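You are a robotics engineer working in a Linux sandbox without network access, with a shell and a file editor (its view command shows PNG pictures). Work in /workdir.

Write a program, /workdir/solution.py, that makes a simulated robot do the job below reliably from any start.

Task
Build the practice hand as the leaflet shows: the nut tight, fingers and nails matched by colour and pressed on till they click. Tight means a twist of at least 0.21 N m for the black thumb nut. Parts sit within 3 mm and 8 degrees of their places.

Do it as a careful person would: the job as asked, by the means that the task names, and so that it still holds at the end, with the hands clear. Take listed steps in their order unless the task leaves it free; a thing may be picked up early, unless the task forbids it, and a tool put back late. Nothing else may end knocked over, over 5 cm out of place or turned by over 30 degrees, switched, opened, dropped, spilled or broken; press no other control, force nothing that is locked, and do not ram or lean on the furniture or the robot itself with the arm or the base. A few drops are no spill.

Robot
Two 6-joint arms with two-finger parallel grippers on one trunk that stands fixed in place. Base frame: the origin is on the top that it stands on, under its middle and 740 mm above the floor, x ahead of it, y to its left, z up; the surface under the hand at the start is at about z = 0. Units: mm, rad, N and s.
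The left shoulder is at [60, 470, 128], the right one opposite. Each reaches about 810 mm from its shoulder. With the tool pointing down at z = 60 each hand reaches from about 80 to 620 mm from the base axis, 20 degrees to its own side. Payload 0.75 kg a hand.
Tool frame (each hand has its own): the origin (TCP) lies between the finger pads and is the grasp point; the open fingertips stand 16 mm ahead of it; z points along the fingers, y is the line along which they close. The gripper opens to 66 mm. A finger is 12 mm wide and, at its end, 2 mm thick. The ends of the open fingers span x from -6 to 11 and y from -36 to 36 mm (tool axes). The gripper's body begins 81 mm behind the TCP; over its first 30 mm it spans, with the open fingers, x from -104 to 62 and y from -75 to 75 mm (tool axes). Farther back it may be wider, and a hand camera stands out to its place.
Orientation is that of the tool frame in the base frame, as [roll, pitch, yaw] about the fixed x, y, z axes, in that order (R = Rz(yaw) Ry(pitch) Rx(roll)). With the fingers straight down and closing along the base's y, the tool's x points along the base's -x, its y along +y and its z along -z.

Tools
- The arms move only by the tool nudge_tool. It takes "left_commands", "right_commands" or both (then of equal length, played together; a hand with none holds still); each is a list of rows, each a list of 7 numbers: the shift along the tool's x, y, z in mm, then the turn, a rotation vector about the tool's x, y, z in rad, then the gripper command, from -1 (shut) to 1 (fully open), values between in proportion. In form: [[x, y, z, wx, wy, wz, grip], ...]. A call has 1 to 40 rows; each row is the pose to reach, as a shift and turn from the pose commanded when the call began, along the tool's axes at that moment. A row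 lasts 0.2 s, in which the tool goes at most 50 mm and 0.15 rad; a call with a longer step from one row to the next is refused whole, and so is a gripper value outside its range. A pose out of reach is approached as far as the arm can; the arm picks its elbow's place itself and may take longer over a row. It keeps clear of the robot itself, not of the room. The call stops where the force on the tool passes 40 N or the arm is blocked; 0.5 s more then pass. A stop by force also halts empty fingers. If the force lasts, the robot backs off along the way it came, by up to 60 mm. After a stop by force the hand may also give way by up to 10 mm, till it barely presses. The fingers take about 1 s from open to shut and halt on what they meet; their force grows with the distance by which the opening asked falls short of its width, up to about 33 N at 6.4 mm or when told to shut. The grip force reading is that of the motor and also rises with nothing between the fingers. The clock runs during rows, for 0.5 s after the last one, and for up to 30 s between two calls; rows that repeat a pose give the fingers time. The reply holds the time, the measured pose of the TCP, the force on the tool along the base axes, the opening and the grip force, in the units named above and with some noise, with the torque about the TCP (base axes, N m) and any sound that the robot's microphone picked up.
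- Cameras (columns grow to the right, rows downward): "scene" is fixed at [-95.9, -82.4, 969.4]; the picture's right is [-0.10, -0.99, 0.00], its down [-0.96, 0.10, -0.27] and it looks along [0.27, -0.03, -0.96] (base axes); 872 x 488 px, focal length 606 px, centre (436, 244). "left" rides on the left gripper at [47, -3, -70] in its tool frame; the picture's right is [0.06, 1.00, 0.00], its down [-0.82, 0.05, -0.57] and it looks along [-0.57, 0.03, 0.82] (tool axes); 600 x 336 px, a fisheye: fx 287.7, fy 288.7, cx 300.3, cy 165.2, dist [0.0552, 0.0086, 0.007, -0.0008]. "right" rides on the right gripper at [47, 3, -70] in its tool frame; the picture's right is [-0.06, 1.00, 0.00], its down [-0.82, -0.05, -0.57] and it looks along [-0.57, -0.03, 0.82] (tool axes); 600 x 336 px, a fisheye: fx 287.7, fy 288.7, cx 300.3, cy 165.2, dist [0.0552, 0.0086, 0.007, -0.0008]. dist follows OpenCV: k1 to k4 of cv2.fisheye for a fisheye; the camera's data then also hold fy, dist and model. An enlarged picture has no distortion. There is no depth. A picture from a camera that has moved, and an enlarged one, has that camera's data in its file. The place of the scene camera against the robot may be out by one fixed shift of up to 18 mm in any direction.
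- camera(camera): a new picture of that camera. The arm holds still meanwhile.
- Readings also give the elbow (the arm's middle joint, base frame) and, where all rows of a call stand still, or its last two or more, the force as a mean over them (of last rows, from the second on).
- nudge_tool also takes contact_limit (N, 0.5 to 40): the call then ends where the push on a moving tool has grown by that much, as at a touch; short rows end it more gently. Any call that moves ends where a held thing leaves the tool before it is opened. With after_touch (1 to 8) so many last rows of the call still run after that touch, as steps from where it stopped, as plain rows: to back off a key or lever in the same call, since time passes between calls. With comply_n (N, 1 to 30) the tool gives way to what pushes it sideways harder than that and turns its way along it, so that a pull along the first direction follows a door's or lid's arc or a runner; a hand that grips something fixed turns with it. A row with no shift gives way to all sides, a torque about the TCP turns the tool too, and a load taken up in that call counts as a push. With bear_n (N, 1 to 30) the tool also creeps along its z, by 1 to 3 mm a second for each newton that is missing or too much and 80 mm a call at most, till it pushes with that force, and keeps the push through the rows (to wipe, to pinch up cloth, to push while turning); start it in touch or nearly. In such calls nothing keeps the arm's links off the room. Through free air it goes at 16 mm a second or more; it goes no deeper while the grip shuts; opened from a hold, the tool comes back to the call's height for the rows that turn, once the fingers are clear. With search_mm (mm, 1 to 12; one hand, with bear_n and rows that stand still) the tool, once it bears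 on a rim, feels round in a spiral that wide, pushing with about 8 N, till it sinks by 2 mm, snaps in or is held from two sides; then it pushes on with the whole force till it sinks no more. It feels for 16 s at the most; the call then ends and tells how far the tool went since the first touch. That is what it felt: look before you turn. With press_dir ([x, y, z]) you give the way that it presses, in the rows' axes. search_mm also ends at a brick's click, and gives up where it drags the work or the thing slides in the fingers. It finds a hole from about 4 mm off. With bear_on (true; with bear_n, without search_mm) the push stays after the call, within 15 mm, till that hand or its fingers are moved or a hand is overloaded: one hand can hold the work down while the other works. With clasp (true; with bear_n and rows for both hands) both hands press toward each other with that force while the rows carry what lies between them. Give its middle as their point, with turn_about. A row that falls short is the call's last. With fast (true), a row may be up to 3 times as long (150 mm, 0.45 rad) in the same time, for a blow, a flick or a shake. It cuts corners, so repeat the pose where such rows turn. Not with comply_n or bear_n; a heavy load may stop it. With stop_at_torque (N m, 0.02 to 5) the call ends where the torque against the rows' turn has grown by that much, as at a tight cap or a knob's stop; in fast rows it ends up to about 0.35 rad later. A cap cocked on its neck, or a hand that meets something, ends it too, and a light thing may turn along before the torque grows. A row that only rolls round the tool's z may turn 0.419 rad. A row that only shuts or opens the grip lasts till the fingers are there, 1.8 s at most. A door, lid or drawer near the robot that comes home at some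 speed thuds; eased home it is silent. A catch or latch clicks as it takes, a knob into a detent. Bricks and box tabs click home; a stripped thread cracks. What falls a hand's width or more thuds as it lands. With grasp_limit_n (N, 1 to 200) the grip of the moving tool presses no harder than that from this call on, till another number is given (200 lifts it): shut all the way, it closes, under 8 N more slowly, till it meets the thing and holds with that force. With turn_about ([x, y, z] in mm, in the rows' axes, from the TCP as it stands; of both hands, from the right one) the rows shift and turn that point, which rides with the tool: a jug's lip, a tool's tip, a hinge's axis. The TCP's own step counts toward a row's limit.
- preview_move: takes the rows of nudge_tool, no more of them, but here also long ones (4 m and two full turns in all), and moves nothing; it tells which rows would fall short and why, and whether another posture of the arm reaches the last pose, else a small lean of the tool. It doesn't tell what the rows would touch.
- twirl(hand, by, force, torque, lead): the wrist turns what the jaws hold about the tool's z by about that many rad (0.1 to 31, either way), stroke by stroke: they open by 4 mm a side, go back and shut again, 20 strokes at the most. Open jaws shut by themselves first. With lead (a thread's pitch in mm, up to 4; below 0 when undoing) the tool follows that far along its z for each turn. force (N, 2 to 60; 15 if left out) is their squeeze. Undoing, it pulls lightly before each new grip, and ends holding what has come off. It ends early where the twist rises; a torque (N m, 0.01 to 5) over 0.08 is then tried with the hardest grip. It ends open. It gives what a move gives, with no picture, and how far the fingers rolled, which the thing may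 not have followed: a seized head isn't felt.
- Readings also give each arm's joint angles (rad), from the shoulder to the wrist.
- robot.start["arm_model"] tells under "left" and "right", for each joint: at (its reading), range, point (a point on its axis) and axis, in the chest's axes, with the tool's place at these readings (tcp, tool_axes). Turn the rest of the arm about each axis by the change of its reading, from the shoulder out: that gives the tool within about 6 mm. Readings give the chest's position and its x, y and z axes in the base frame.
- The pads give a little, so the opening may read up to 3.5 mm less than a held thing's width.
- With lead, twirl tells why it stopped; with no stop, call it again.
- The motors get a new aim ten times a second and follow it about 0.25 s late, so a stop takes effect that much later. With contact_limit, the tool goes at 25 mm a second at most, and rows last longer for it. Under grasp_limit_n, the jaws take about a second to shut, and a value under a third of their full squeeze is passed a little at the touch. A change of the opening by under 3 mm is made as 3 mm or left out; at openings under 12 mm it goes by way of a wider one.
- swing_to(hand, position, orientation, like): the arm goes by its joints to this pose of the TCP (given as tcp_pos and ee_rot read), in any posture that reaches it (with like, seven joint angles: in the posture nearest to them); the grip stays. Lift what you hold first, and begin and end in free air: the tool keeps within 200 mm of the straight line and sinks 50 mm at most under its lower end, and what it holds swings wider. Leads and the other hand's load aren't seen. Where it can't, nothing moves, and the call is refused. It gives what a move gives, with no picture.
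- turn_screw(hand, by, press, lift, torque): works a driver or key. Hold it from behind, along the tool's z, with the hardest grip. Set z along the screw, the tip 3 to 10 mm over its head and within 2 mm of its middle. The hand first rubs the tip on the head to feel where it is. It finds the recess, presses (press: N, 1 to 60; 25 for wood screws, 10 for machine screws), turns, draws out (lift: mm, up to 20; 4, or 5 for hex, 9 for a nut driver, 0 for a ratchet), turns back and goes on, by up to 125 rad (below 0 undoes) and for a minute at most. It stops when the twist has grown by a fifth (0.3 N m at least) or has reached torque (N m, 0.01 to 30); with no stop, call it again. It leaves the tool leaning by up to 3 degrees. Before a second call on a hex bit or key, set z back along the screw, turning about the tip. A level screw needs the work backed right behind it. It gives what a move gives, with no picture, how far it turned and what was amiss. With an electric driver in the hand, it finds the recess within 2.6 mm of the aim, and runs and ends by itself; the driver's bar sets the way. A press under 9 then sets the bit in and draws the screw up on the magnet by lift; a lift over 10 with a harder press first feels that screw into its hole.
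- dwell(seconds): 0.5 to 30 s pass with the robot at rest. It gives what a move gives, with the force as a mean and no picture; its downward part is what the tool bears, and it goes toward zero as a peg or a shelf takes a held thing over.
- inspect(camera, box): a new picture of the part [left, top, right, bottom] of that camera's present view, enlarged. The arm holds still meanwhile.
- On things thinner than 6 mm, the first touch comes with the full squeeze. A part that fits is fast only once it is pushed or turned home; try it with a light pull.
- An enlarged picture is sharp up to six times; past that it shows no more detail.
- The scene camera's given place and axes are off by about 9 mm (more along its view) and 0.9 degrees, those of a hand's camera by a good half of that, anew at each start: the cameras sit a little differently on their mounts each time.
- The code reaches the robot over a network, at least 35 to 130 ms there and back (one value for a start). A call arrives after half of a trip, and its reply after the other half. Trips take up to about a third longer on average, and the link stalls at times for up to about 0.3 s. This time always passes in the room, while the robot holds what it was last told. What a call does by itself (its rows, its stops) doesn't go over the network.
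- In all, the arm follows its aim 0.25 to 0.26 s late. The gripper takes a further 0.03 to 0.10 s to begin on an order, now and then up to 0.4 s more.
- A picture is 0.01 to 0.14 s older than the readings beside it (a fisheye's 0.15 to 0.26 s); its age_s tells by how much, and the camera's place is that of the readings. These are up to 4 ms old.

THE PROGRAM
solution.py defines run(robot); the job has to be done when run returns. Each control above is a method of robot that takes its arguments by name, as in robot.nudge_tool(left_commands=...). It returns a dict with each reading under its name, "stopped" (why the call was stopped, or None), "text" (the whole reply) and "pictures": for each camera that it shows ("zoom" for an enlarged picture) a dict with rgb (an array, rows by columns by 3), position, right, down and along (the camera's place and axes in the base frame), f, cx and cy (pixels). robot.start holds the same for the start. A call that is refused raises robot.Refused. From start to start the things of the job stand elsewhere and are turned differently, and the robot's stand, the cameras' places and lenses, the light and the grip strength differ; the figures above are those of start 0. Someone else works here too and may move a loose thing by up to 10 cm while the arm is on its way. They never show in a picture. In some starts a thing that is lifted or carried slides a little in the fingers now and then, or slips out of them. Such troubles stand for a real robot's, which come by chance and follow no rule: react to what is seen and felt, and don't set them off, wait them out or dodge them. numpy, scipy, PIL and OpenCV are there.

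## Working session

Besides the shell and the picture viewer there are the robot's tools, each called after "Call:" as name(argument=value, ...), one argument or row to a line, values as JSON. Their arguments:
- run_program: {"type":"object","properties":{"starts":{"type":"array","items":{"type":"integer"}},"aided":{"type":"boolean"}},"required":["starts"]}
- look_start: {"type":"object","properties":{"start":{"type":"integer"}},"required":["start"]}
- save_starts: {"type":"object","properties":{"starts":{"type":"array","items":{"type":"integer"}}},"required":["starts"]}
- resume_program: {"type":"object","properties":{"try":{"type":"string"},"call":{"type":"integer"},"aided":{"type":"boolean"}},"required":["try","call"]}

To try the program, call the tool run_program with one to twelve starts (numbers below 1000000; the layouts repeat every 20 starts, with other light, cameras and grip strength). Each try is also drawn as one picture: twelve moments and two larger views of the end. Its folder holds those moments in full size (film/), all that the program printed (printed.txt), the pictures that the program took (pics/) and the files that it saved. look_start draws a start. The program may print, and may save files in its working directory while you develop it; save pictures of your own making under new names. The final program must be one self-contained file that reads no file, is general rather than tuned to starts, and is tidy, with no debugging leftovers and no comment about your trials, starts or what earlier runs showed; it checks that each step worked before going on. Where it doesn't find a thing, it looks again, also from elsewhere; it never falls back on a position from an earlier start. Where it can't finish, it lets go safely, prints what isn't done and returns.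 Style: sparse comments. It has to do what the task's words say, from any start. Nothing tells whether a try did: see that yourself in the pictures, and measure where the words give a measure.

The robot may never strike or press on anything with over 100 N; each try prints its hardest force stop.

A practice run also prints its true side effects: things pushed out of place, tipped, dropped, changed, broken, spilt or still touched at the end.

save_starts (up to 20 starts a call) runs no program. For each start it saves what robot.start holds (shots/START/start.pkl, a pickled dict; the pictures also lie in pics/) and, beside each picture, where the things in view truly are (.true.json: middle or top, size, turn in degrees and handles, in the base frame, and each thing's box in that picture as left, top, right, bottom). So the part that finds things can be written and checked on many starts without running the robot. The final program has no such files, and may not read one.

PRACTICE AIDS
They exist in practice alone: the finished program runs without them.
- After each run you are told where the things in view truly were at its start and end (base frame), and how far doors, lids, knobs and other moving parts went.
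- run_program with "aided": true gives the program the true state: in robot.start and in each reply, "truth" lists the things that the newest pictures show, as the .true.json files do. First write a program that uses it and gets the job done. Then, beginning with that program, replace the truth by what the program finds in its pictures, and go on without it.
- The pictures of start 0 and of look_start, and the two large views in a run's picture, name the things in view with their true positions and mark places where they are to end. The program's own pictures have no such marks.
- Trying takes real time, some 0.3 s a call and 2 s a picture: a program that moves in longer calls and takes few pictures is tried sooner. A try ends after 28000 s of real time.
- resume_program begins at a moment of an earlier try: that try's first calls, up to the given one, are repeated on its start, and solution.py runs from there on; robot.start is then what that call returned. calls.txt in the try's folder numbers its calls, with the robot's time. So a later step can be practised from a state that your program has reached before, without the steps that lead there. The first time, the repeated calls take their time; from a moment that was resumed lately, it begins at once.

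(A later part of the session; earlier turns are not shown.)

Call:
run_program(
  starts=[49,59,21,23,26,27,28,31,32,34,38,69],
)

```text
start 49: the program ran to its end; ended at 1793 s after 1043 calls; force stops 0; side effects: none; picture: runs/058_start49/film.png
truly, at the start (base frame, mm): black trainer plate middle [231.0, -41.0, 44.0], turned -90.0 degrees; pink wrist block middle [110.0, 251.0, 18.0], turned -155.0 degrees; practice palm middle [275.0, 179.0, 19.0], turned -90.0 degrees; wrist washer middle [233.0, 94.0, 17.0], turned -90.0 degrees; black thumb nut middle [163.0, 93.0, 16.0], turned -90.0 degrees; practice thumb middle [287.0, -198.0, 16.0], turned 58.0 degrees; index finger middle [131.0, -207.0, 16.0], turned 24.0 degrees; middle finger middle [340.0, -211.0, 16.0], turned 8.0 degrees; ring finger middle [183.0, -209.0, 16.0], turned -8.0 degrees; little finger middle [235.0, -200.0, 16.0], turned -24.0 degrees; blue false nail middle [185.0, -304.0, 22.0], turned 58.0 degrees; green false nail middle [339.0, -302.0, 22.0], turned 24.0 degrees; yellow false nail middle [235.0, -302.0, 22.0], turned 8.0 degrees; orange false nail middle [288.0, -301.0, 22.0], turned -8.0 degrees; pink false nail middle [133.0, -304.0, 22.0], turned -24.0 degrees; teal face towel middle [375.0, 419.0, 22.0], its own corners [[468.0, 492.0, 5.0], [379.0, 391.0, 3.0], [439.0, 387.0, 14.0], [277.0, 532.0, 3.0]], 24% lying open
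truly, at the end (base frame, mm): black trainer plate middle [231.0, -43.0, 44.0], turned -89.0 degrees; pink wrist block middle [297.0, -42.0, 28.0], turned 91.0 degrees; practice palm middle [263.0, -34.0, 49.0], turned -89.0 degrees; wrist washer middle [316.0, -42.0, 61.0], turned -112.0 degrees; black thumb nut middle [315.0, -42.0, 69.0], turned -99.0 degrees; practice thumb middle [257.0, 23.0, 50.0], turned -89.0 degrees; index finger middle [183.0, 4.0, 50.0], turned -90.0 degrees; middle finger middle [170.0, -27.0, 50.0], turned -89.0 degrees; ring finger middle [173.0, -59.0, 50.0], turned -89.0 degrees; little finger middle [190.0, -86.0, 50.0], turned -89.0 degrees; blue false nail middle [242.0, 45.0, 55.0], turned -90.0 degrees; green false nail middle [152.0, 19.0, 56.0], turned -91.0 degrees; yellow false nail middle [133.0, -22.0, 55.0], turned -88.0 degrees; orange false nail middle [139.0, -65.0, 55.0], turned -89.0 degrees; pink false nail middle [166.0, -99.0, 54.0], turned -89.0 degrees; teal face towel middle [375.0, 419.0, 22.0], its own corners [[468.0, 492.0, 5.0], [379.0, 391.0, 3.0], [439.0, 387.0, 14.0], [277.0, 532.0, 3.0]], 24% lying open
Once more: the washer has shifted in the jaws.
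The practice hand is built.

start 59: the program ran to its end; ended at 2568 s after 1729 calls; force stops 0; side effects: none; picture: runs/058_start59/film.png
truly, at the start (base frame, mm): black trainer plate middle [259.0, -4.0, 44.0], turned -91.0 degrees; pink wrist block middle [143.0, 248.0, 18.0], turned 124.0 degrees; practice palm middle [284.0, 221.0, 19.0], turned -89.0 degrees; wrist washer middle [242.0, 136.0, 17.0], turned -89.0 degrees; black thumb nut middle [139.0, 127.0, 16.0], turned 154.0 degrees; practice thumb middle [297.0, -156.0, 16.0], turned 59.0 degrees; index finger middle [142.0, -165.0, 16.0], turned 25.0 degrees; middle finger middle [350.0, -168.0, 16.0], turned 9.0 degrees; ring finger middle [193.0, -167.0, 16.0], turned -7.0 degrees; little finger middle [245.0, -157.0, 16.0], turned -23.0 degrees; blue false nail middle [196.0, -262.0, 22.0], turned 59.0 degrees; green false nail middle [350.0, -260.0, 22.0], turned 25.0 degrees; yellow false nail middle [246.0, -260.0, 22.0], turned 9.0 degrees; orange false nail middle [299.0, -259.0, 22.0], turned -7.0 degrees; pink false nail middle [144.0, -262.0, 22.0], turned -23.0 degrees; hand parts board middle [244.0, 1.0, 11.0], turned -89.0 degrees
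truly, at the end (base frame, mm): black trainer plate middle [258.0, -5.0, 44.0], turned -91.0 degrees; pink wrist block middle [324.0, -6.0, 28.0], turned 89.0 degrees; practice palm middle [291.0, 1.0, 49.0], turned -89.0 degrees; wrist washer middle [343.0, -7.0, 61.0], turned -113.0 degrees; black thumb nut middle [343.0, -7.0, 69.0], turned 168.0 degrees; practice thumb middle [284.0, 58.0, 50.0], turned -89.0 degrees; index finger middle [140.0, -166.0, 16.0], turned 24.0 degrees; middle finger middle [197.0, 8.0, 50.0], turned -89.0 degrees; ring finger middle [200.0, -24.0, 50.0], turned -89.0 degrees; little finger middle [217.0, -51.0, 50.0], turned -90.0 degrees; blue false nail middle [269.0, 79.0, 56.0], turned -89.0 degrees; green false nail middle [347.0, -262.0, 22.0], turned 24.0 degrees; yellow false nail middle [160.0, 14.0, 54.0], turned -89.0 degrees; orange false nail middle [166.0, -30.0, 54.0], turned -90.0 degrees; pink false nail middle [193.0, -63.0, 55.0], turned -90.0 degrees; teal face towel middle [375.0, 469.0, 22.0], its own corners [[468.0, 541.0, 5.0], [379.0, 440.0, 3.0], [439.0, 437.0, 14.0], [277.0, 582.0, 3.0]], 24% lying open
Once more: the green finger could not be picked up.
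Once more: the green finger could not be picked up.
Once more: the green finger could not be picked up.
Once more: the green finger could not be picked up.
Once more: the green finger could not be picked up.
Once more: the green finger could not be picked up.
Left out: the green finger could not be fitted.
Not done: green finger, green nail.

start 21: the program ran to its end; ended at 1688 s after 937 calls; force stops 0; side effects: none; picture: runs/058_start21/film.png
truly, at the start (base frame, mm): black trainer plate middle [245.0, -46.0, 44.0], turned -91.0 degrees; pink wrist block middle [135.0, 216.0, 18.0], turned -104.0 degrees; practice palm middle [294.0, 172.0, 19.0], turned -91.0 degrees; wrist washer middle [250.0, 89.0, 17.0], turned -91.0 degrees; black thumb nut middle [180.0, 90.0, 16.0], turned -91.0 degrees; practice thumb middle [296.0, -205.0, 16.0], turned 57.0 degrees; index finger middle [140.0, -209.0, 16.0], turned 23.0 degrees; middle finger middle [348.0, -219.0, 16.0], turned 7.0 degrees; ring finger middle [191.0, -212.0, 16.0], turned -9.0 degrees; little finger middle [244.0, -205.0, 16.0], turned -25.0 degrees; blue false nail middle [191.0, -308.0, 22.0], turned 57.0 degrees; green false nail middle [345.0, -310.0, 22.0], turned 23.0 degrees; yellow false nail middle [241.0, -307.0, 22.0], turned 7.0 degrees; orange false nail middle [294.0, -308.0, 22.0], turned -9.0 degrees; pink false nail middle [139.0, -306.0, 22.0], turned -25.0 degrees; teal face towel middle [375.0, 419.0, 22.0], its own corners [[468.0, 491.0, 5.0], [379.0, 390.0, 3.0], [439.0, 387.0, 14.0], [277.0, 532.0, 3.0]], 24% lying open
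truly, at the end (base frame, mm): black trainer plate middle [245.0, -47.0, 44.0], turned -91.0 degrees; pink wrist block middle [311.0, -49.0, 28.0], turned 89.0 degrees; practice palm middle [277.0, -40.0, 49.0], turned -91.0 degrees; wrist washer middle [330.0, -49.0, 61.0], turned -91.0 degrees; black thumb nut middle [329.0, -49.0, 69.0], turned -71.0 degrees; practice thumb middle [273.0, 17.0, 50.0], turned -92.0 degrees; index finger middle [198.0, 1.0, 50.0], turned -91.0 degrees; middle finger middle [184.0, -29.0, 50.0], turned -91.0 degrees; ring finger middle [186.0, -61.0, 50.0], turned -91.0 degrees; little finger middle [202.0, -89.0, 50.0], turned -92.0 degrees; blue false nail middle [258.0, 40.0, 54.0], turned -92.0 degrees; green false nail middle [168.0, 16.0, 54.0], turned -92.0 degrees; yellow false nail middle [147.0, -22.0, 54.0], turned -91.0 degrees; orange false nail middle [152.0, -66.0, 54.0], turned -92.0 degrees; pink false nail middle [177.0, -100.0, 54.0], turned -92.0 degrees; teal face towel middle [375.0, 419.0, 22.0], its own corners [[468.0, 491.0, 5.0], [379.0, 390.0, 3.0], [439.0, 387.0, 14.0], [277.0, 532.0, 3.0]], 24% lying open
The practice hand is built.

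start 23: the program ran to its end; ended at 2805 s after 1624 calls; force stops 0; side effects: none; picture: runs/058_start23/film.png
truly, at the start (base frame, mm): black trainer plate middle [233.0, -40.0, 44.0], turned -90.0 degrees; pink wrist block middle [84.0, 178.0, 17.0], turned 126.0 degrees; practice palm middle [277.0, 180.0, 19.0], turned -90.0 degrees; wrist washer middle [235.0, 95.0, 17.0], turned -90.0 degrees; black thumb nut middle [165.0, 95.0, 16.0], turned -90.0 degrees; practice thumb middle [287.0, -197.0, 16.0], turned 58.0 degrees; index finger middle [131.0, -205.0, 16.0], turned 24.0 degrees; middle finger middle [340.0, -210.0, 16.0], turned 8.0 degrees; ring finger middle [183.0, -207.0, 16.0], turned -8.0 degrees; little finger middle [235.0, -198.0, 16.0], turned -24.0 degrees; blue false nail middle [184.0, -302.0, 22.0], turned 58.0 degrees; green false nail middle [338.0, -302.0, 22.0], turned 24.0 degrees; yellow false nail middle [235.0, -301.0, 22.0], turned 8.0 degrees; orange false nail middle [288.0, -301.0, 22.0], turned -8.0 degrees; pink false nail middle [132.0, -302.0, 22.0], turned -24.0 degrees; hand parts board middle [235.0, -40.0, 11.0], turned -90.0 degrees
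truly, at the end (base frame, mm): black trainer plate middle [231.0, -41.0, 44.0], turned -90.0 degrees; pink wrist block middle [297.0, -40.0, 28.0], turned -90.0 degrees; practice palm middle [264.0, -34.0, 49.0], turned -88.0 degrees; wrist washer middle [315.0, -42.0, 61.0], turned -99.0 degrees; black thumb nut middle [315.0, -41.0, 69.0], turned -85.0 degrees; practice thumb middle [257.0, 23.0, 50.0], turned -88.0 degrees; index finger middle [129.0, -205.0, 16.0], turned 24.0 degrees; middle finger middle [170.0, -28.0, 50.0], turned -89.0 degrees; ring finger middle [174.0, -59.0, 50.0], turned -90.0 degrees; little finger middle [191.0, -87.0, 50.0], turned -88.0 degrees; blue false nail middle [241.0, 44.0, 55.0], turned -88.0 degrees; green false nail middle [335.0, -303.0, 22.0], turned 28.0 degrees; yellow false nail middle [133.0, -23.0, 54.0], turned -89.0 degrees; orange false nail middle [140.0, -65.0, 54.0], turned -90.0 degrees; pink false nail middle [167.0, -100.0, 54.0], turned -88.0 degrees; teal face towel middle [375.0, 419.0, 22.0], its own corners [[468.0, 492.0, 5.0], [379.0, 391.0, 3.0], [439.0, 387.0, 14.0], [277.0, 532.0, 3.0]], 24% lying open
Once more: the green finger could not be picked up.
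Once more: the green finger has shifted in the jaws.
Once more: the green finger could not be picked up.
Once more: the green finger could not be picked up.
Once more: the green finger could not be picked up.
Once more: the green finger could not be picked up.
Left out: the green finger could not be fitted.
Not done: green finger, green nail.

start 26: the program ran to its end; ended at 2168 s after 1173 calls; force stops 0; side effects: none; picture: runs/058_start26/film.png
truly, at the start (base frame, mm): black trainer plate middle [236.0, -40.0, 44.0], turned -90.0 degrees; pink wrist block middle [92.0, 230.0, 17.0], turned -131.0 degrees; practice palm middle [320.0, 198.0, 19.0], turned 177.0 degrees; wrist washer middle [239.0, 95.0, 17.0], turned -90.0 degrees; black thumb nut middle [169.0, 95.0, 16.0], turned -90.0 degrees; practice thumb middle [290.0, -197.0, 16.0], turned 58.0 degrees; index finger middle [135.0, -205.0, 16.0], turned 24.0 degrees; middle finger middle [343.0, -210.0, 16.0], turned 8.0 degrees; ring finger middle [186.0, -207.0, 16.0], turned -8.0 degrees; little finger middle [238.0, -199.0, 16.0], turned -24.0 degrees; blue false nail middle [188.0, -302.0, 22.0], turned 58.0 degrees; green false nail middle [342.0, -302.0, 22.0], turned 24.0 degrees; yellow false nail middle [238.0, -301.0, 22.0], turned 8.0 degrees; orange false nail middle [291.0, -301.0, 22.0], turned -8.0 degrees; pink false nail middle [136.0, -302.0, 22.0], turned -24.0 degrees; teal face towel middle [375.0, 419.0, 22.0], its own corners [[468.0, 492.0, 5.0], [379.0, 391.0, 3.0], [439.0, 387.0, 14.0], [277.0, 532.0, 3.0]], 24% lying open
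truly, at the end (base frame, mm): black trainer plate middle [236.0, -41.0, 44.0], turned -90.0 degrees; pink wrist block middle [302.0, -41.0, 28.0], turned 90.0 degrees; practice palm middle [270.0, -34.0, 49.0], turned -89.0 degrees; wrist washer middle [321.0, -42.0, 61.0], turned -112.0 degrees; black thumb nut middle [321.0, -42.0, 69.0], turned 69.0 degrees; practice thumb middle [263.0, 23.0, 50.0], turned -89.0 degrees; index finger middle [189.0, 3.0, 50.0], turned -89.0 degrees; middle finger middle [176.0, -27.0, 50.0], turned -89.0 degrees; ring finger middle [180.0, -59.0, 50.0], turned -89.0 degrees; little finger middle [197.0, -86.0, 50.0], turned -89.0 degrees; blue false nail middle [248.0, 45.0, 54.0], turned -90.0 degrees; green false nail middle [158.0, 18.0, 54.0], turned -90.0 degrees; yellow false nail middle [139.0, -21.0, 54.0], turned -90.0 degrees; orange false nail middle [146.0, -65.0, 54.0], turned -90.0 degrees; pink false nail middle [173.0, -99.0, 55.0], turned -89.0 degrees; teal face towel middle [375.0, 419.0, 22.0], its own corners [[468.0, 492.0, 5.0], [379.0, 391.0, 3.0], [439.0, 387.0, 14.0], [277.0, 532.0, 3.0]], 24% lying open
The practice hand is built.

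start 27: the program ran to its end; ended at 1845 s after 1068 calls; force stops 0; side effects: none; picture: runs/058_start27/film.png
truly, at the start (base frame, mm): black trainer plate middle [232.0, -40.0, 44.0], turned -90.0 degrees; pink wrist block middle [117.0, 233.0, 18.0], turned -83.0 degrees; practice palm middle [274.0, 190.0, 19.0], turned 100.0 degrees; wrist washer middle [235.0, 95.0, 17.0], turned -90.0 degrees; black thumb nut middle [150.0, 91.0, 16.0], turned -149.0 degrees; practice thumb middle [287.0, -197.0, 16.0], turned 58.0 degrees; index finger middle [113.0, -222.0, 16.0], turned -177.0 degrees; middle finger middle [340.0, -210.0, 16.0], turned 8.0 degrees; ring finger middle [183.0, -207.0, 16.0], turned -8.0 degrees; little finger middle [235.0, -198.0, 16.0], turned -24.0 degrees; blue false nail middle [184.0, -302.0, 22.0], turned 58.0 degrees; green false nail middle [338.0, -302.0, 22.0], turned 24.0 degrees; yellow false nail middle [235.0, -301.0, 22.0], turned 8.0 degrees; orange false nail middle [287.0, -301.0, 22.0], turned -8.0 degrees; pink false nail middle [132.0, -302.0, 22.0], turned -24.0 degrees; teal face towel middle [375.0, 419.0, 22.0], its own corners [[468.0, 491.0, 5.0], [379.0, 390.0, 3.0], [439.0, 387.0, 14.0], [277.0, 532.0, 3.0]], 24% lying open
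truly, at the end (base frame, mm): black trainer plate middle [232.0, -43.0, 44.0], turned -91.0 degrees; pink wrist block middle [298.0, -44.0, 28.0], turned 89.0 degrees; practice palm middle [264.0, -35.0, 49.0], turned -91.0 degrees; wrist washer middle [316.0, -44.0, 61.0], turned -98.0 degrees; black thumb nut middle [316.0, -44.0, 69.0], turned -143.0 degrees; practice thumb middle [260.0, 22.0, 50.0], turned -91.0 degrees; index finger middle [185.0, 5.0, 50.0], turned -91.0 degrees; middle finger middle [171.0, -25.0, 50.0], turned -90.0 degrees; ring finger middle [173.0, -57.0, 50.0], turned -91.0 degrees; little finger middle [190.0, -85.0, 50.0], turned -91.0 degrees; blue false nail middle [245.0, 44.0, 55.0], turned -91.0 degrees; green false nail middle [155.0, 21.0, 55.0], turned -94.0 degrees; yellow false nail middle [134.0, -19.0, 54.0], turned -91.0 degrees; orange false nail middle [140.0, -62.0, 55.0], turned -92.0 degrees; pink false nail middle [165.0, -97.0, 54.0], turned -91.0 degrees; teal face towel middle [375.0, 419.0, 22.0], its own corners [[468.0, 491.0, 5.0], [379.0, 390.0, 3.0], [439.0, 387.0, 14.0], [277.0, 532.0, 3.0]], 24% lying open
Once more: the blue finger has shifted in the jaws.
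The practice hand is built.

start 28: the program ran to its end; ended at 670 s after 354 calls; force stops 0; side effects: none; picture: runs/058_start28/film.png
truly, at the start (base frame, mm): black trainer plate middle [240.0, -56.0, 44.0], turned -91.0 degrees; pink wrist block middle [35.0, 208.0, 10.0], turned 123.0 degrees; practice palm middle [296.0, 199.0, 19.0], turned 63.0 degrees; wrist washer middle [244.0, 79.0, 17.0], turned -91.0 degrees; black thumb nut middle [136.0, 82.0, 16.0], turned 139.0 degrees; practice thumb middle [292.0, -214.0, 16.0], turned 57.0 degrees; index finger middle [136.0, -220.0, 16.0], turned 23.0 degrees; middle finger middle [344.0, -227.0, 16.0], turned 7.0 degrees; ring finger middle [187.0, -222.0, 16.0], turned -9.0 degrees; little finger middle [240.0, -214.0, 16.0], turned -25.0 degrees; blue false nail middle [187.0, -317.0, 22.0], turned 57.0 degrees; green false nail middle [341.0, -319.0, 22.0], turned 23.0 degrees; yellow false nail middle [238.0, -316.0, 22.0], turned 7.0 degrees; orange false nail middle [291.0, -317.0, 22.0], turned -9.0 degrees; pink false nail middle [135.0, -316.0, 22.0], turned -25.0 degrees; teal face towel middle [375.0, 419.0, 22.0], its own corners [[468.0, 492.0, 5.0], [379.0, 391.0, 3.0], [439.0, 387.0, 14.0], [277.0, 532.0, 3.0]], 24% lying open
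truly, at the end (base frame, mm): black trainer plate middle [240.0, -56.0, 44.0], turned -91.0 degrees; pink wrist block middle [306.0, -56.0, 28.0], turned 89.0 degrees; practice palm middle [273.0, -48.0, 49.0], turned -91.0 degrees; wrist washer middle [321.0, -62.0, 70.0], turned 0.0 degrees; black thumb nut middle [136.0, 82.0, 16.0], turned 139.0 degrees; practice thumb middle [292.0, -214.0, 16.0], turned 57.0 degrees; index finger middle [136.0, -220.0, 16.0], turned 23.0 degrees; middle finger middle [344.0, -227.0, 16.0], turned 7.0 degrees; ring finger middle [187.0, -222.0, 16.0], turned -9.0 degrees; little finger middle [240.0, -214.0, 16.0], turned -25.0 degrees; blue false nail middle [187.0, -317.0, 22.0], turned 57.0 degrees; green false nail middle [341.0, -319.0, 22.0], turned 23.0 degrees; yellow false nail middle [238.0, -316.0, 22.0], turned 7.0 degrees; orange false nail middle [291.0, -317.0, 22.0], turned -9.0 degrees; pink false nail middle [135.0, -316.0, 22.0], turned -25.0 degrees; teal face towel middle [375.0, 419.0, 22.0], its own corners [[468.0, 492.0, 5.0], [379.0, 391.0, 3.0], [439.0, 387.0, 14.0], [277.0, 532.0, 3.0]], 24% lying open
Once more: the washer slipped out.
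Left out: the washer could not be picked up.
Not done: washer, thumb nut, blue finger, green finger, yellow finger, orange finger, pink finger, blue nail, green nail, yellow nail, orange nail, pink nail.

start 31: the program ran to its end; ended at 1864 s after 1038 calls; force stops 0; side effects: none; picture: runs/058_start31/film.png
truly, at the start (base frame, mm): black trainer plate middle [239.0, -59.0, 44.0], turned -89.0 degrees; pink wrist block middle [131.0, 217.0, 18.0], turned 77.0 degrees; practice palm middle [257.0, 196.0, 19.0], turned -4.0 degrees; wrist washer middle [238.0, 76.0, 17.0], turned -89.0 degrees; black thumb nut middle [106.0, 64.0, 16.0], turned -91.0 degrees; practice thumb middle [296.0, -215.0, 16.0], turned 59.0 degrees; index finger middle [107.0, -211.0, 16.0], turned -94.0 degrees; middle finger middle [349.0, -226.0, 16.0], turned 9.0 degrees; ring finger middle [192.0, -227.0, 16.0], turned -7.0 degrees; little finger middle [244.0, -217.0, 16.0], turned -23.0 degrees; blue false nail middle [196.0, -322.0, 22.0], turned 59.0 degrees; green false nail middle [350.0, -318.0, 22.0], turned 25.0 degrees; yellow false nail middle [246.0, -319.0, 22.0], turned 9.0 degrees; orange false nail middle [299.0, -318.0, 22.0], turned -7.0 degrees; pink false nail middle [144.0, -323.0, 22.0], turned -23.0 degrees; teal face towel middle [375.0, 419.0, 22.0], its own corners [[468.0, 491.0, 5.0], [379.0, 390.0, 3.0], [439.0, 387.0, 14.0], [277.0, 532.0, 3.0]], 24% lying open
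truly, at the end (base frame, mm): black trainer plate middle [238.0, -59.0, 44.0], turned -89.0 degrees; pink wrist block middle [305.0, -58.0, 28.0], turned -89.0 degrees; practice palm middle [271.0, -50.0, 49.0], turned -89.0 degrees; wrist washer middle [322.0, -57.0, 61.0], turned -69.0 degrees; black thumb nut middle [323.0, -58.0, 69.0], turned -5.0 degrees; practice thumb middle [265.0, 6.0, 50.0], turned -89.0 degrees; index finger middle [190.0, -14.0, 50.0], turned -88.0 degrees; middle finger middle [178.0, -44.0, 50.0], turned -89.0 degrees; ring finger middle [181.0, -75.0, 50.0], turned -90.0 degrees; little finger middle [199.0, -103.0, 50.0], turned -89.0 degrees; blue false nail middle [249.0, 28.0, 56.0], turned -89.0 degrees; green false nail middle [159.0, 0.0, 54.0], turned -88.0 degrees; yellow false nail middle [141.0, -38.0, 54.0], turned -90.0 degrees; orange false nail middle [147.0, -81.0, 54.0], turned -89.0 degrees; pink false nail middle [174.0, -116.0, 55.0], turned -88.0 degrees; teal face towel middle [375.0, 419.0, 22.0], its own corners [[468.0, 491.0, 5.0], [379.0, 390.0, 3.0], [439.0, 387.0, 14.0], [277.0, 532.0, 3.0]], 24% lying open
The practice hand is built.

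start 32: the program ran to its end; ended at 1731 s after 954 calls; force stops 0; side effects: none; picture: runs/058_start32/film.png
truly, at the start (base frame, mm): black trainer plate middle [245.0, -57.0, 44.0], turned -89.0 degrees; pink wrist block middle [153.0, 234.0, 18.0], turned -48.0 degrees; practice palm middle [288.0, 164.0, 19.0], turned -89.0 degrees; wrist washer middle [246.0, 78.0, 17.0], turned -89.0 degrees; black thumb nut middle [176.0, 78.0, 16.0], turned -89.0 degrees; practice thumb middle [301.0, -213.0, 16.0], turned 59.0 degrees; index finger middle [146.0, -223.0, 16.0], turned 25.0 degrees; middle finger middle [354.0, -225.0, 16.0], turned 9.0 degrees; ring finger middle [197.0, -224.0, 16.0], turned -7.0 degrees; little finger middle [249.0, -215.0, 16.0], turned -23.0 degrees; blue false nail middle [200.0, -319.0, 22.0], turned 59.0 degrees; green false nail middle [354.0, -317.0, 22.0], turned 25.0 degrees; yellow false nail middle [250.0, -317.0, 22.0], turned 9.0 degrees; orange false nail middle [303.0, -316.0, 22.0], turned -7.0 degrees; pink false nail middle [148.0, -319.0, 22.0], turned -23.0 degrees; teal face towel middle [375.0, 419.0, 22.0], its own corners [[468.0, 492.0, 5.0], [379.0, 391.0, 3.0], [439.0, 387.0, 14.0], [277.0, 532.0, 3.0]], 24% lying open
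truly, at the end (base frame, mm): black trainer plate middle [245.0, -57.0, 44.0], turned -89.0 degrees; pink wrist block middle [311.0, -56.0, 28.0], turned 91.0 degrees; practice palm middle [278.0, -49.0, 49.0], turned -90.0 degrees; wrist washer middle [329.0, -56.0, 61.0], turned -91.0 degrees; black thumb nut middle [330.0, -56.0, 69.0], turned -140.0 degrees; practice thumb middle [272.0, 7.0, 50.0], turned -90.0 degrees; index finger middle [197.0, -12.0, 50.0], turned -90.0 degrees; middle finger middle [184.0, -42.0, 50.0], turned -89.0 degrees; ring finger middle [187.0, -73.0, 50.0], turned -90.0 degrees; little finger middle [204.0, -101.0, 50.0], turned -89.0 degrees; blue false nail middle [256.0, 29.0, 54.0], turned -90.0 degrees; green false nail middle [167.0, 3.0, 56.0], turned -91.0 degrees; yellow false nail middle [147.0, -37.0, 54.0], turned -90.0 degrees; orange false nail middle [153.0, -80.0, 54.0], turned -90.0 degrees; pink false nail middle [180.0, -114.0, 54.0], turned -89.0 degrees; teal face towel middle [375.0, 419.0, 22.0], its own corners [[468.0, 492.0, 5.0], [379.0, 391.0, 3.0], [439.0, 387.0, 14.0], [277.0, 532.0, 3.0]], 24% lying open
The practice hand is built.

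start 34: the program ran to its end; ended at 1776 s after 973 calls; force stops 0; side effects: none; picture: runs/058_start34/film.png
truly, at the start (base frame, mm): black trainer plate middle [241.0, -55.0, 44.0], turned -89.0 degrees; pink wrist block middle [118.0, 167.0, 18.0], turned -168.0 degrees; practice palm middle [323.0, 165.0, 19.0], turned -92.0 degrees; wrist washer middle [240.0, 80.0, 17.0], turned -89.0 degrees; black thumb nut middle [170.0, 78.0, 16.0], turned -89.0 degrees; practice thumb middle [299.0, -211.0, 16.0], turned 59.0 degrees; index finger middle [117.0, -205.0, 16.0], turned 102.0 degrees; middle finger middle [352.0, -223.0, 16.0], turned 9.0 degrees; ring finger middle [195.0, -223.0, 16.0], turned -7.0 degrees; little finger middle [247.0, -213.0, 16.0], turned -23.0 degrees; blue false nail middle [199.0, -319.0, 22.0], turned 59.0 degrees; green false nail middle [353.0, -314.0, 22.0], turned 25.0 degrees; yellow false nail middle [249.0, -316.0, 22.0], turned 9.0 degrees; orange false nail middle [302.0, -314.0, 22.0], turned -7.0 degrees; pink false nail middle [147.0, -319.0, 22.0], turned -23.0 degrees; teal face towel middle [375.0, 419.0, 22.0], its own corners [[468.0, 491.0, 5.0], [379.0, 390.0, 3.0], [439.0, 387.0, 14.0], [277.0, 532.0, 3.0]], 24% lying open
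truly, at the end (base frame, mm): black trainer plate middle [241.0, -56.0, 44.0], turned -89.0 degrees; pink wrist block middle [307.0, -55.0, 28.0], turned 91.0 degrees; practice palm middle [273.0, -47.0, 49.0], turned -89.0 degrees; wrist washer middle [325.0, -54.0, 61.0], turned -91.0 degrees; black thumb nut middle [325.0, -55.0, 69.0], turned -70.0 degrees; practice thumb middle [266.0, 9.0, 50.0], turned -89.0 degrees; index finger middle [192.0, -11.0, 50.0], turned -89.0 degrees; middle finger middle [179.0, -41.0, 50.0], turned -89.0 degrees; ring finger middle [183.0, -72.0, 50.0], turned -89.0 degrees; little finger middle [200.0, -100.0, 50.0], turned -89.0 degrees; blue false nail middle [251.0, 31.0, 54.0], turned -90.0 degrees; green false nail middle [161.0, 4.0, 55.0], turned -90.0 degrees; yellow false nail middle [142.0, -35.0, 54.0], turned -90.0 degrees; orange false nail middle [149.0, -79.0, 54.0], turned -89.0 degrees; pink false nail middle [176.0, -112.0, 54.0], turned -89.0 degrees; teal face towel middle [375.0, 419.0, 22.0], its own corners [[468.0, 491.0, 5.0], [379.0, 390.0, 3.0], [439.0, 387.0, 14.0], [277.0, 532.0, 3.0]], 24% lying open
The practice hand is built.

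start 38: the program ran to its end; ended at 1659 s after 951 calls; force stops 0; side effects: none; picture: runs/058_start38/film.png
truly, at the start (base frame, mm): black trainer plate middle [242.0, -55.0, 44.0], turned -90.0 degrees; pink wrist block middle [30.0, 184.0, 10.0], turned -33.0 degrees; practice palm middle [289.0, 165.0, 19.0], turned -90.0 degrees; wrist washer middle [246.0, 80.0, 17.0], turned -90.0 degrees; black thumb nut middle [98.0, 82.0, 11.0], turned 90.0 degrees; practice thumb middle [295.0, -212.0, 16.0], turned 58.0 degrees; index finger middle [101.0, -223.0, 16.0], turned 104.0 degrees; middle finger middle [348.0, -225.0, 16.0], turned 8.0 degrees; ring finger middle [191.0, -221.0, 16.0], turned -8.0 degrees; little finger middle [243.0, -213.0, 16.0], turned -24.0 degrees; blue false nail middle [192.0, -316.0, 22.0], turned 58.0 degrees; green false nail middle [346.0, -317.0, 22.0], turned 24.0 degrees; yellow false nail middle [242.0, -315.0, 22.0], turned 8.0 degrees; orange false nail middle [295.0, -316.0, 22.0], turned -8.0 degrees; pink false nail middle [140.0, -315.0, 22.0], turned -24.0 degrees; teal face towel middle [375.0, 419.0, 22.0], its own corners [[468.0, 491.0, 5.0], [379.0, 390.0, 3.0], [439.0, 387.0, 14.0], [277.0, 532.0, 3.0]], 24% lying open
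truly, at the end (base frame, mm): black trainer plate middle [242.0, -55.0, 44.0], turned -91.0 degrees; pink wrist block middle [309.0, -56.0, 28.0], turned 89.0 degrees; practice palm middle [275.0, -48.0, 49.0], turned -90.0 degrees; wrist washer middle [327.0, -57.0, 61.0], turned -91.0 degrees; black thumb nut middle [327.0, -56.0, 69.0], turned 177.0 degrees; practice thumb middle [270.0, 9.0, 50.0], turned -90.0 degrees; index finger middle [195.0, -9.0, 50.0], turned -90.0 degrees; middle finger middle [182.0, -39.0, 50.0], turned -90.0 degrees; ring finger middle [184.0, -70.0, 50.0], turned -91.0 degrees; little finger middle [201.0, -99.0, 50.0], turned -90.0 degrees; blue false nail middle [254.0, 32.0, 54.0], turned -90.0 degrees; green false nail middle [164.0, 7.0, 54.0], turned -91.0 degrees; yellow false nail middle [145.0, -33.0, 54.0], turned -90.0 degrees; orange false nail middle [151.0, -76.0, 55.0], turned -91.0 degrees; pink false nail middle [177.0, -111.0, 54.0], turned -90.0 degrees; teal face towel middle [375.0, 419.0, 22.0], its own corners [[468.0, 491.0, 5.0], [379.0, 390.0, 3.0], [439.0, 387.0, 14.0], [277.0, 532.0, 3.0]], 24% lying open
Once more: the orange finger slipped out.
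The practice hand is built.

start 69: the program ran to its end; ended at 1844 s after 1047 calls; force stops 0; side effects: none; picture: runs/058_start69/film.png
truly, at the start (base frame, mm): black trainer plate middle [231.0, -41.0, 44.0], turned -90.0 degrees; pink wrist block middle [110.0, 251.0, 18.0], turned -155.0 degrees; practice palm middle [275.0, 179.0, 19.0], turned -90.0 degrees; wrist washer middle [233.0, 94.0, 17.0], turned -90.0 degrees; black thumb nut middle [163.0, 93.0, 16.0], turned -90.0 degrees; practice thumb middle [287.0, -198.0, 16.0], turned 58.0 degrees; index finger middle [131.0, -207.0, 16.0], turned 24.0 degrees; middle finger middle [340.0, -211.0, 16.0], turned 8.0 degrees; ring finger middle [183.0, -209.0, 16.0], turned -8.0 degrees; little finger middle [235.0, -200.0, 16.0], turned -24.0 degrees; blue false nail middle [185.0, -304.0, 22.0], turned 58.0 degrees; green false nail middle [339.0, -302.0, 22.0], turned 24.0 degrees; yellow false nail middle [235.0, -302.0, 22.0], turned 8.0 degrees; orange false nail middle [288.0, -301.0, 22.0], turned -8.0 degrees; pink false nail middle [133.0, -304.0, 22.0], turned -24.0 degrees; teal face towel middle [375.0, 419.0, 22.0], its own corners [[468.0, 492.0, 5.0], [379.0, 391.0, 3.0], [439.0, 387.0, 14.0], [277.0, 532.0, 3.0]], 24% lying open
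truly, at the end (base frame, mm): black trainer plate middle [231.0, -43.0, 44.0], turned -90.0 degrees; pink wrist block middle [297.0, -44.0, 28.0], turned 90.0 degrees; practice palm middle [264.0, -34.0, 49.0], turned -90.0 degrees; wrist washer middle [315.0, -43.0, 61.0], turned -95.0 degrees; black thumb nut middle [315.0, -43.0, 69.0], turned -140.0 degrees; practice thumb middle [259.0, 22.0, 50.0], turned -90.0 degrees; index finger middle [184.0, 4.0, 50.0], turned -90.0 degrees; middle finger middle [170.0, -25.0, 50.0], turned -90.0 degrees; ring finger middle [173.0, -57.0, 50.0], turned -90.0 degrees; little finger middle [190.0, -85.0, 50.0], turned -90.0 degrees; blue false nail middle [243.0, 45.0, 54.0], turned -91.0 degrees; green false nail middle [153.0, 20.0, 54.0], turned -90.0 degrees; yellow false nail middle [133.0, -19.0, 54.0], turned -90.0 degrees; orange false nail middle [139.0, -63.0, 54.0], turned -91.0 degrees; pink false nail middle [166.0, -98.0, 56.0], turned -90.0 degrees; teal face towel middle [375.0, 419.0, 22.0], its own corners [[468.0, 492.0, 5.0], [379.0, 391.0, 3.0], [439.0, 387.0, 14.0], [277.0, 532.0, 3.0]], 24% lying open
The practice hand is built.
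```

```bash
cd /workdir/runs; for d in 058_*; do echo "== $d snaps $(grep -c 'heard.*snap' $d/notes.txt) pops $(grep -c 'heard.*pop' $d/notes.txt) thud $(grep -c 'heard.*thud' $d/notes.txt) asm $(grep ' asm ' $d/notes.txt | awk '{print $3}' | sort -n | head -4 | tr '\n' ' ') plate=$(grep -c '^plate' $d/notes.txt) $(grep -E '^tighten' $d/notes.txt | cut -c1-13) $(grep '^hand' $d/notes.txt | tail -1 | cut -c1-28) pickfail $(grep -c '^pick False' $d/notes.txt)"; done; for r in 59 23; do awk '/== green_finger/,/== yellow_finger/' 058_start$r/notes.txt | cut -c1-190 | head -34; done
```

```text
== 058_start21 snaps 10 pops 0 thud 0 asm 0.56 0.57 0.58 0.58  plate=1 tighten 0.345 hand skew -0.15 worst 1.3 [  pickfail 0
== 058_start23 snaps 8 pops 0 thud 0 asm 0.62 0.66 0.67 0.68  plate=1 tighten 0.339  pickfail 53
== 058_start26 snaps 10 pops 0 thud 0 asm 0.46 0.47 0.47 0.47  plate=1 tighten 0.290 hand skew 0.35 worst 1.8 [-0 pickfail 1
== 058_start27 snaps 10 pops 0 thud 0 asm 0.59 0.59 0.60 0.61  plate=1 tighten 0.27 
tighten 0.329 hand skew 0.2 worst 1.5 [-0. pickfail 0
== 058_start28 snaps 0 pops 0 thud 0 asm 0.84 0.85 0.86 0.86  plate=1   pickfail 0
== 058_start31 snaps 10 pops 0 thud 0 asm 0.64 0.65 0.68 0.68  plate=1 tighten 0.345 hand skew -0.25 worst 1.4 [- pickfail 0
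== 058_start32 snaps 10 pops 0 thud 0 asm 0.55 0.58 0.58 0.60  plate=1 tighten 0.339 hand skew 0.05 worst 0.5 [-0 pickfail 0
== 058_start34 snaps 10 pops 0 thud 0 asm 0.53 0.53 0.55 0.58  plate=1 tighten 0.395 hand skew -0.25 worst 1.1 [- pickfail 0
== 058_start38 snaps 10 pops 0 thud 0 asm 0.51 0.52 0.58 0.58  plate=1 tighten 0.36  hand skew 0.2 worst 1.2 [0.5 pickfail 1
== 058_start49 snaps 11 pops 1 thud 0 asm 0.66 0.66 0.67 0.68  plate=1 tighten 0.3 f hand skew -0.05 worst 0.7 [- pickfail 0
== 058_start59 snaps 8 pops 0 thud 0 asm 0.50 0.52 0.53 0.53  plate=1 tighten 0.345  pickfail 60
== 058_start69 snaps 10 pops 0 thud 0 asm 0.60 0.62 0.63 0.63  plate=1 tighten 0.355 hand skew 0.25 worst 1.8 [-0 pickfail 0
== green_finger call 427 cpu 35 wall 1273 [ 0.37 -0.1   0.57  0.14 -0.12  0.18] [-0.28 -0.24 -0.61  0.14  0.16 -0.04]
  grip left -2.12 [14.8  0.  24.5] 0 0
  grip right 0.92 [14.8  0.  24.5] 0 0
  grip right 0.92 [14.8  0.  24.5] 0 0
  ov74 search green finger floor 7 (array([ 357.64, -218.32,   20.14]), 90.7, 10.2, 1, 0.61, 'green')
  grip right 0.95 [14.8  0.  24.5] 0 0
  ov75 green finger 0.32 d [ 0.41 -0.44 -0.04  0.03  0.11  0.24] dot 16/24 slot 22/26 edge 16/121
  settle True 3 [0.8  0.89] [ 0.17 -0.07  0.26] [[-2, -31, -14, -2, 1, -1], [4, -3, -2, 3, 9, 6]]
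    sink [ 358.09 -234.35   24.11] [0.8 0.9 4.4] 30.9
    sink [ 358.35 -234.15   23.77] [1.8 1.7 4.5] 30.9
    sink [ 358.4  -234.37   21.78] [1.7 2.  5.3] 30.9
  descend [ 0.25 -1.37]
pick False green finger 30.8 roll 0.0 tool tilt 10.485219642691218
  grip left -2.17 [14.8  0.  24.5] 0 0
  grip right 0.95 [14.8  0.  24.5] 0 0
  grip right 0.95 [14.8  0.  24.5] 0 0
  ov76 search green finger floor 12 (array([ 357.69, -220.82,   27.12]), 90.6, 15.9, 1, 0.58, 'green')
  ov77 search green finger floor 0 (array([ 357.62, -219.07,   21.92]), 90.5, 13.4, 1, 0.58, 'green')
  ov78 search green finger floor 18 (array([ 357.7 , -221.13,   28.08]), 90.6, 16.3, 1, 0.58, 'green')
  ov79 search green finger floor 12 (array([ 357.88, -216.57,    8.57]), 92.9, 25.7, 1, 0.71, 'green')
  grip right 0.86 [21.07  0.   21.98] 24 0
  ov80 green finger 0.35 d [ 1.81 -1.04 -2.33  0.03  0.11 -0.57] dot 12/24 slot 17/26 edge 27/112
pick False green finger 30.8 roll 0.0 tool tilt 1.925194355731107
  grip left -2.25 [14.8  0.  24.5] 0 0
  grip right 0.86 [21.07  0.   21.98] 24 0
  grip right 0.86 [21.07  0.   21.98] 24 0
  ov81 search green finger floor 0 (array([ 357.96, -216.13,    9.65]), 91.0, 10.4, 2, 0.71, 'green')
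  grip right 0.94 [14.8  0.  24.5] 0 0
  ov82 green finger 0.33 d [ 1.6   0.78  1.71  0.01 -0.09 -2.79] dot 9/24 slot 19/26 edge 26/115
pick False green finger 30.8 roll 0.0 tool tilt 10.29112430726179
  grip left -2.17 [14.8  0.  24.5] 0 0
  grip right 0.95 [14.8  0.  24.5] 0 0
  grip right 0.95 [14.8  0.  24.5] 0 0
  ov83 search green finger floor 1 (array([ 357.71, -217.12,   18.29]), 89.7, 5.9, -3, 0.58, 'green')
== green_finger call 411 cpu 32 wall 1196 [-0.2  -0.43  0.24  0.35 -0.13 -0.03] [-0.39  0.18 -0.33  0.25  0.1   0.18]
  ov- search green finger floor 8 (array([ 329.69, -261.66,   26.33]), 93.7, 0.0, 0, 0.61, 'green')
  grip left -2.16 [14.8  0.  24.5] 0 0
  grip right 0.99 [14.8  0.  24.5] 0 0
  grip right 0.99 [14.8  0.  24.5] 0 0
  ov61 search green finger floor 18 (array([ 331.09, -264.51,   27.26]), 89.2, 14.7, 2, 0.58, 'green')
  ov62 search green finger floor 8 (array([ 331.12, -262.48,   22.59]), 89.0, 12.6, 2, 0.65, 'green')
  grip right 0.93 [14.8  0.  24.5] 0 0
  ov63 green finger 0.32 d [ 1.15 -0.22 -0.95 -0.02  0.32  0.31] dot 17/24 slot 22/26 edge 16/120
  settle True 5 [ 0.96 -0.49] [-0.01 -0.1  -0.06] [[-2, -27, -19, -6, 2, -3], [4, 4, -7, 0, 9, 5]]
    sink [ 330.71 -278.72   25.96] [2.6 2.1 5. ] 31.0
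    sink [ 330.85 -278.62   25.46] [0.1 1.5 4.7] 31.0
  descend [1.04 0.11]
pick False green finger 31.0 roll 0.0 tool tilt 13.113704436457894
  grip left -2.23 [14.8  0.  24.5] 0 0
  grip right 0.93 [14.8  0.  24.5] 0 0
  grip right 0.93 [14.8  0.  24.5] 0 0
  ov64 search green finger floor 13 (array([ 330.95, -263.72,   28.38]), 89.4, 17.8, 1, 0.68, 'green')
  grip right 0.91 [14.8  0.  24.5] 0 0
  ov65 green finger 0.32 d [ 0.85 -0.14 -1.24  0.01  0.12 -0.31] dot 16/24 slot 21/26 edge 18/120
  settle True 2 [0.2  0.07] [-0.12 -0.09 -0.03] [[-5, -29, -19, -4, 0, -11], [1, 1, -5, 1, 8, -4]]
    sink [ 330.99 -278.81   33.38] [2.6 1.5 5.6] 31.0
    sink [ 331.   -278.71   31.97] [2.9 1.5 5.7] 31.0
  descend [ 0.21 -0.23]
pick False green finger 31.0 roll 0.0 tool tilt 18.337654597820407
  grip left -2.26 [14.8  0.  24.5] 0 0
  grip right 0.91 [14.8  0.  24.5] 0 0
  grip right 0.91 [14.8  0.  24.5] 0 0
  ov66 search green finger floor 19 (array([ 331.35, -262.25,   23.66]), 89.3, 16.6, 1, 0.66, 'green')
  grip right 0.91 [14.8  0.  24.5] 0 0
  ov67 green finger 0.31 d [-0.77  0.23  1.3   0.   -0.18  0.13] dot 14/24 slot 21/26 edge 18/120
  settle True 1 [0.57 0.7 ] [ 0.09 -0.    0.11] [[-4, -30, -16, -4, -5, -10], [2, 0, -1, 1, 5, -2]]
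    sink [ 331.07 -278.84   31.57] [ 0.5 -0.2  4.3] 31.0
    sink [ 331.28 -278.44   30.07] [1.4 0.  5.6] 31.0
```

```bash
cd /workdir/runs; awk '/== washer/,/== end/' 058_start28/notes.txt | cut -c1-200 | head -90
```

```text
== washer call 139 cpu 18 wall 287 [-0.32 -0.13  0.54  0.18 -0.21  0.19] [-0.06  0.46 -0.38  0.35  0.07  0.03]
  grip left 0.87 [-9.3   0.   13.62] 25 0
  # 141 preview_move right hand would fall short: row 7, 8, 9, 10, 11, 12, 13 (row 7: the arm would meet the other arm; short by 76.0 mm and 0.367 rad; another posture of the arm reaches the last pose
  grip right 0.86 [-9.3   0.   13.62] 25 0
  grip left 0.87 [-9.3   0.   13.62] 25 0
  ov22 search washer floor 14 (array([244.31,  64.6 ,  17.31]), 1.5, 0.0, 0, 1.0, False)
  grip left 0.87 [-9.3   0.   13.62] 25 0
  ov23 washer 1.00 d [-0.02 -0.19  0.3   0.   -0.01  0.03] edge 57/57 hole 26/26
  settle True 2 [0.69 1.82] [-0.41 -0.08  0.07] [[-3, -29, -14, -3, 1, 0], [4, -2, -3, 3, 10, 5]]
    sink [244.12  64.92  18.24] [-0.8 -0.2  4. ] 36.1
    sink [244.08  64.4   17.32] [-0.2 -0.3  4.8] 36.1
  descend [1.38 0.45]
  ov24 washer 1.00 d [-0.24  0.01 -0.06 -0.15 -0.37 -0.09] edge 40/40 hole 26/26
picked washer left width 21.2 tip in part [-0.27 -0.01  0.87] tilt 24.5 camera x 0.91
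  ov25 washer 1.00 d [-0.01 -0.01  0.02 -0.07 -0.07 -0.02] edge 40/40 hole 26/26
  ov26 asm 0.88 d [-0.09  0.33 -0.82  0.06  0.04  0.01] edge 117/152 post 53/53 top 15/25 stud 31/31 pin 25/25 hole 29/29 tab 57/67 peg 71/71
  settle True 1 [ 0.83 -2.09] [ 0.14  0.11 -0.08] [[-3, -32, -15, -3, 1, 0], [4, -7, -4, 3, 9, 5]]
  ov27 washer 1.00 d [ 0.   -0.    0.   -0.05 -0.06 -0.04] edge 40/40 hole 26/26
  ov28 asm 0.86 d [-0.12  0.   -0.1   0.02  0.01  0.  ] edge 118/153 post 53/53 top 15/25 stud 31/31 pin 17/25 hole 28/28 peg 70/70 tab 48/56
  settle True 1 [ 0.29 -0.97] [ 0.16 -0.02 -0.  ] [[-2, -33, -15, -3, 0, 0], [4, -8, -4, 3, 9, 5]]
STOP 168 nudge_tool stopped in row 6 (left hand): the held thing left the tool; the commanded pose is now the measured one
EXC insert Slip('the washer slipped out') call 168 tips [array([323.59, -72.63,  77.55]), array([ 307.68, -420.66,  230.47])]
  ov29 asm 0.86 d [0.05 0.19 0.09 0.01 0.01 0.01] edge 172/212 post 74/74 top 23/38 stud 31/31 pin 6/25 hole 28/28 peg 103/103 tab 91/100
  ov30 washer 0.15 d [ 0.96  0.16 -0.29  0.03 -0.03 -0.12] edge 1/57 hole 9/11
offset washer False clicked False
  ov31 asm 0.84 d [ 0.17 -0.13  0.    0.   -0.01 -0.01] edge 177/223 post 81/81 top 23/40 stud 31/31 pin 4/25 hole 28/28 peg 113/113 tab 84/101
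  ov32 washer 0.09 d [-0.07  0.28 -0.94  0.08  0.02 -0.12] edge 2/57 hole 4/8
offset washer False clicked False
  grip left 0.08 [-1.52  2.63 17.79] 10 60
  # 180 preview_move right hand would fall short: row 10, 11, 12, 13 (row 10: the arm would meet the other arm; short by 74.0 mm and 0.0 rad; no clear posture reaches the last pose from here; it does 
  grip right 0.91 [ 3.15  1.82 17.72] 3 150
  grip right 0.91 [ 3.15  1.82 17.72] 3 150
  ov33 search washer floor 77 None
  ov34 search washer floor 16 None
  ov35 search washer floor 8 None
  ov36 search washer floor 0 None
  ov37 search washer floor 30 None
  ov38 search washer floor 42 None
  ov39 search washer floor 54 (array([274.41, -31.98,  53.18]), 4.8, 0.0, 0, 0.45, False)
  ov40 search washer floor 62 None
  ov41 search washer floor 77 None
  ov42 search washer floor 16 None
  ov43 search washer floor 8 None
  ov44 search washer floor 0 None
  ov45 search washer floor 30 None
  ov46 search washer floor 42 None
  ov47 search washer floor 54 None
  ov48 search washer floor 62 None
  ov- search washer floor 16 (array([ 238.3 , -323.14,   17.02]), 7.1, 0.0, 0, 0.63, False)
  ov- search washer floor 8 (array([ 345.06, -328.74,    9.1 ]), -5.8, 0.0, 0, 0.58, False)
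  grip left -2.22 [-0.   -3.63 17.72] 3 -90
  grip right 0.91 [ 1.82  3.15 17.72] 3 120
  grip right 0.91 [ 1.82  3.15 17.72] 3 120
  ov49 search washer floor 16 None
  ov50 search washer floor 8 None
  ov51 search washer floor 0 None
  ov52 search washer floor 30 None
  ov53 search washer floor 42 None
  ov54 search washer floor 54 None
  ov55 search washer floor 62 None
  ov56 search washer floor 16 None
  ov57 search washer floor 8 None
  ov58 search washer floor 0 None
  ov59 search washer floor 30 None
  ov60 search washer floor 42 None
  ov61 search washer floor 54 (array([ 242.06, -327.04,   66.08]), 1.6, 50.6, -3, 0.52, False)
  ov62 search washer floor 62 None
  ov- search washer floor 16 (array([ 134.01, -321.18,   17.58]), 6.8, 0.0, 0, 0.65, False)
  ov- search washer floor 8 (array([ 135.03, -325.32,    9.79]), 2.5, 0.0, 0, 0.61, False)
  grip left -2.22 [-0.   -3.63 17.72] 3 -90
  grip right 0.91 [ 1.82  3.15 17.72] 3 120
  grip right 0.91 [ 1.82  3.15 17.72] 3 120
  ov63 search washer floor 17 None
  ov64 search washer floor 8 None
  ov65 search washer floor 0 None
  ov66 search washer floor 30 None
  ov67 search washer floor 42 None
  ov68 search washer floor 54 None
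  ov69 search washer floor 62 None
  ov70 search washer floor 17 None
  ov71 search washer floor 8 None
  ov72 search washer floor 0 None
  ov73 search washer floor 30 None
  ov74 search washer floor 42 (array([ 137.9 , -325.48,   40.76]), 2.4, 43.3, -5, 0.48, False)
  ov75 search washer floor 54 None
  ov76 search washer floor 62 None
  ov- search washer floor 16 (array([ 186.22, -322.46,   15.91]), 6.8, 5.3, 5, 0.59, False)
  ov- search washer floor 8 (array([ 344.57, -328.08,   10.14]), -6.3, 0.0, 0, 0.61, False)
  grip left -2.22 [ 1.82 -3.15 17.72] 3 -120
  grip right 0.9 [-0.    3.63 17.72] 3 90
```

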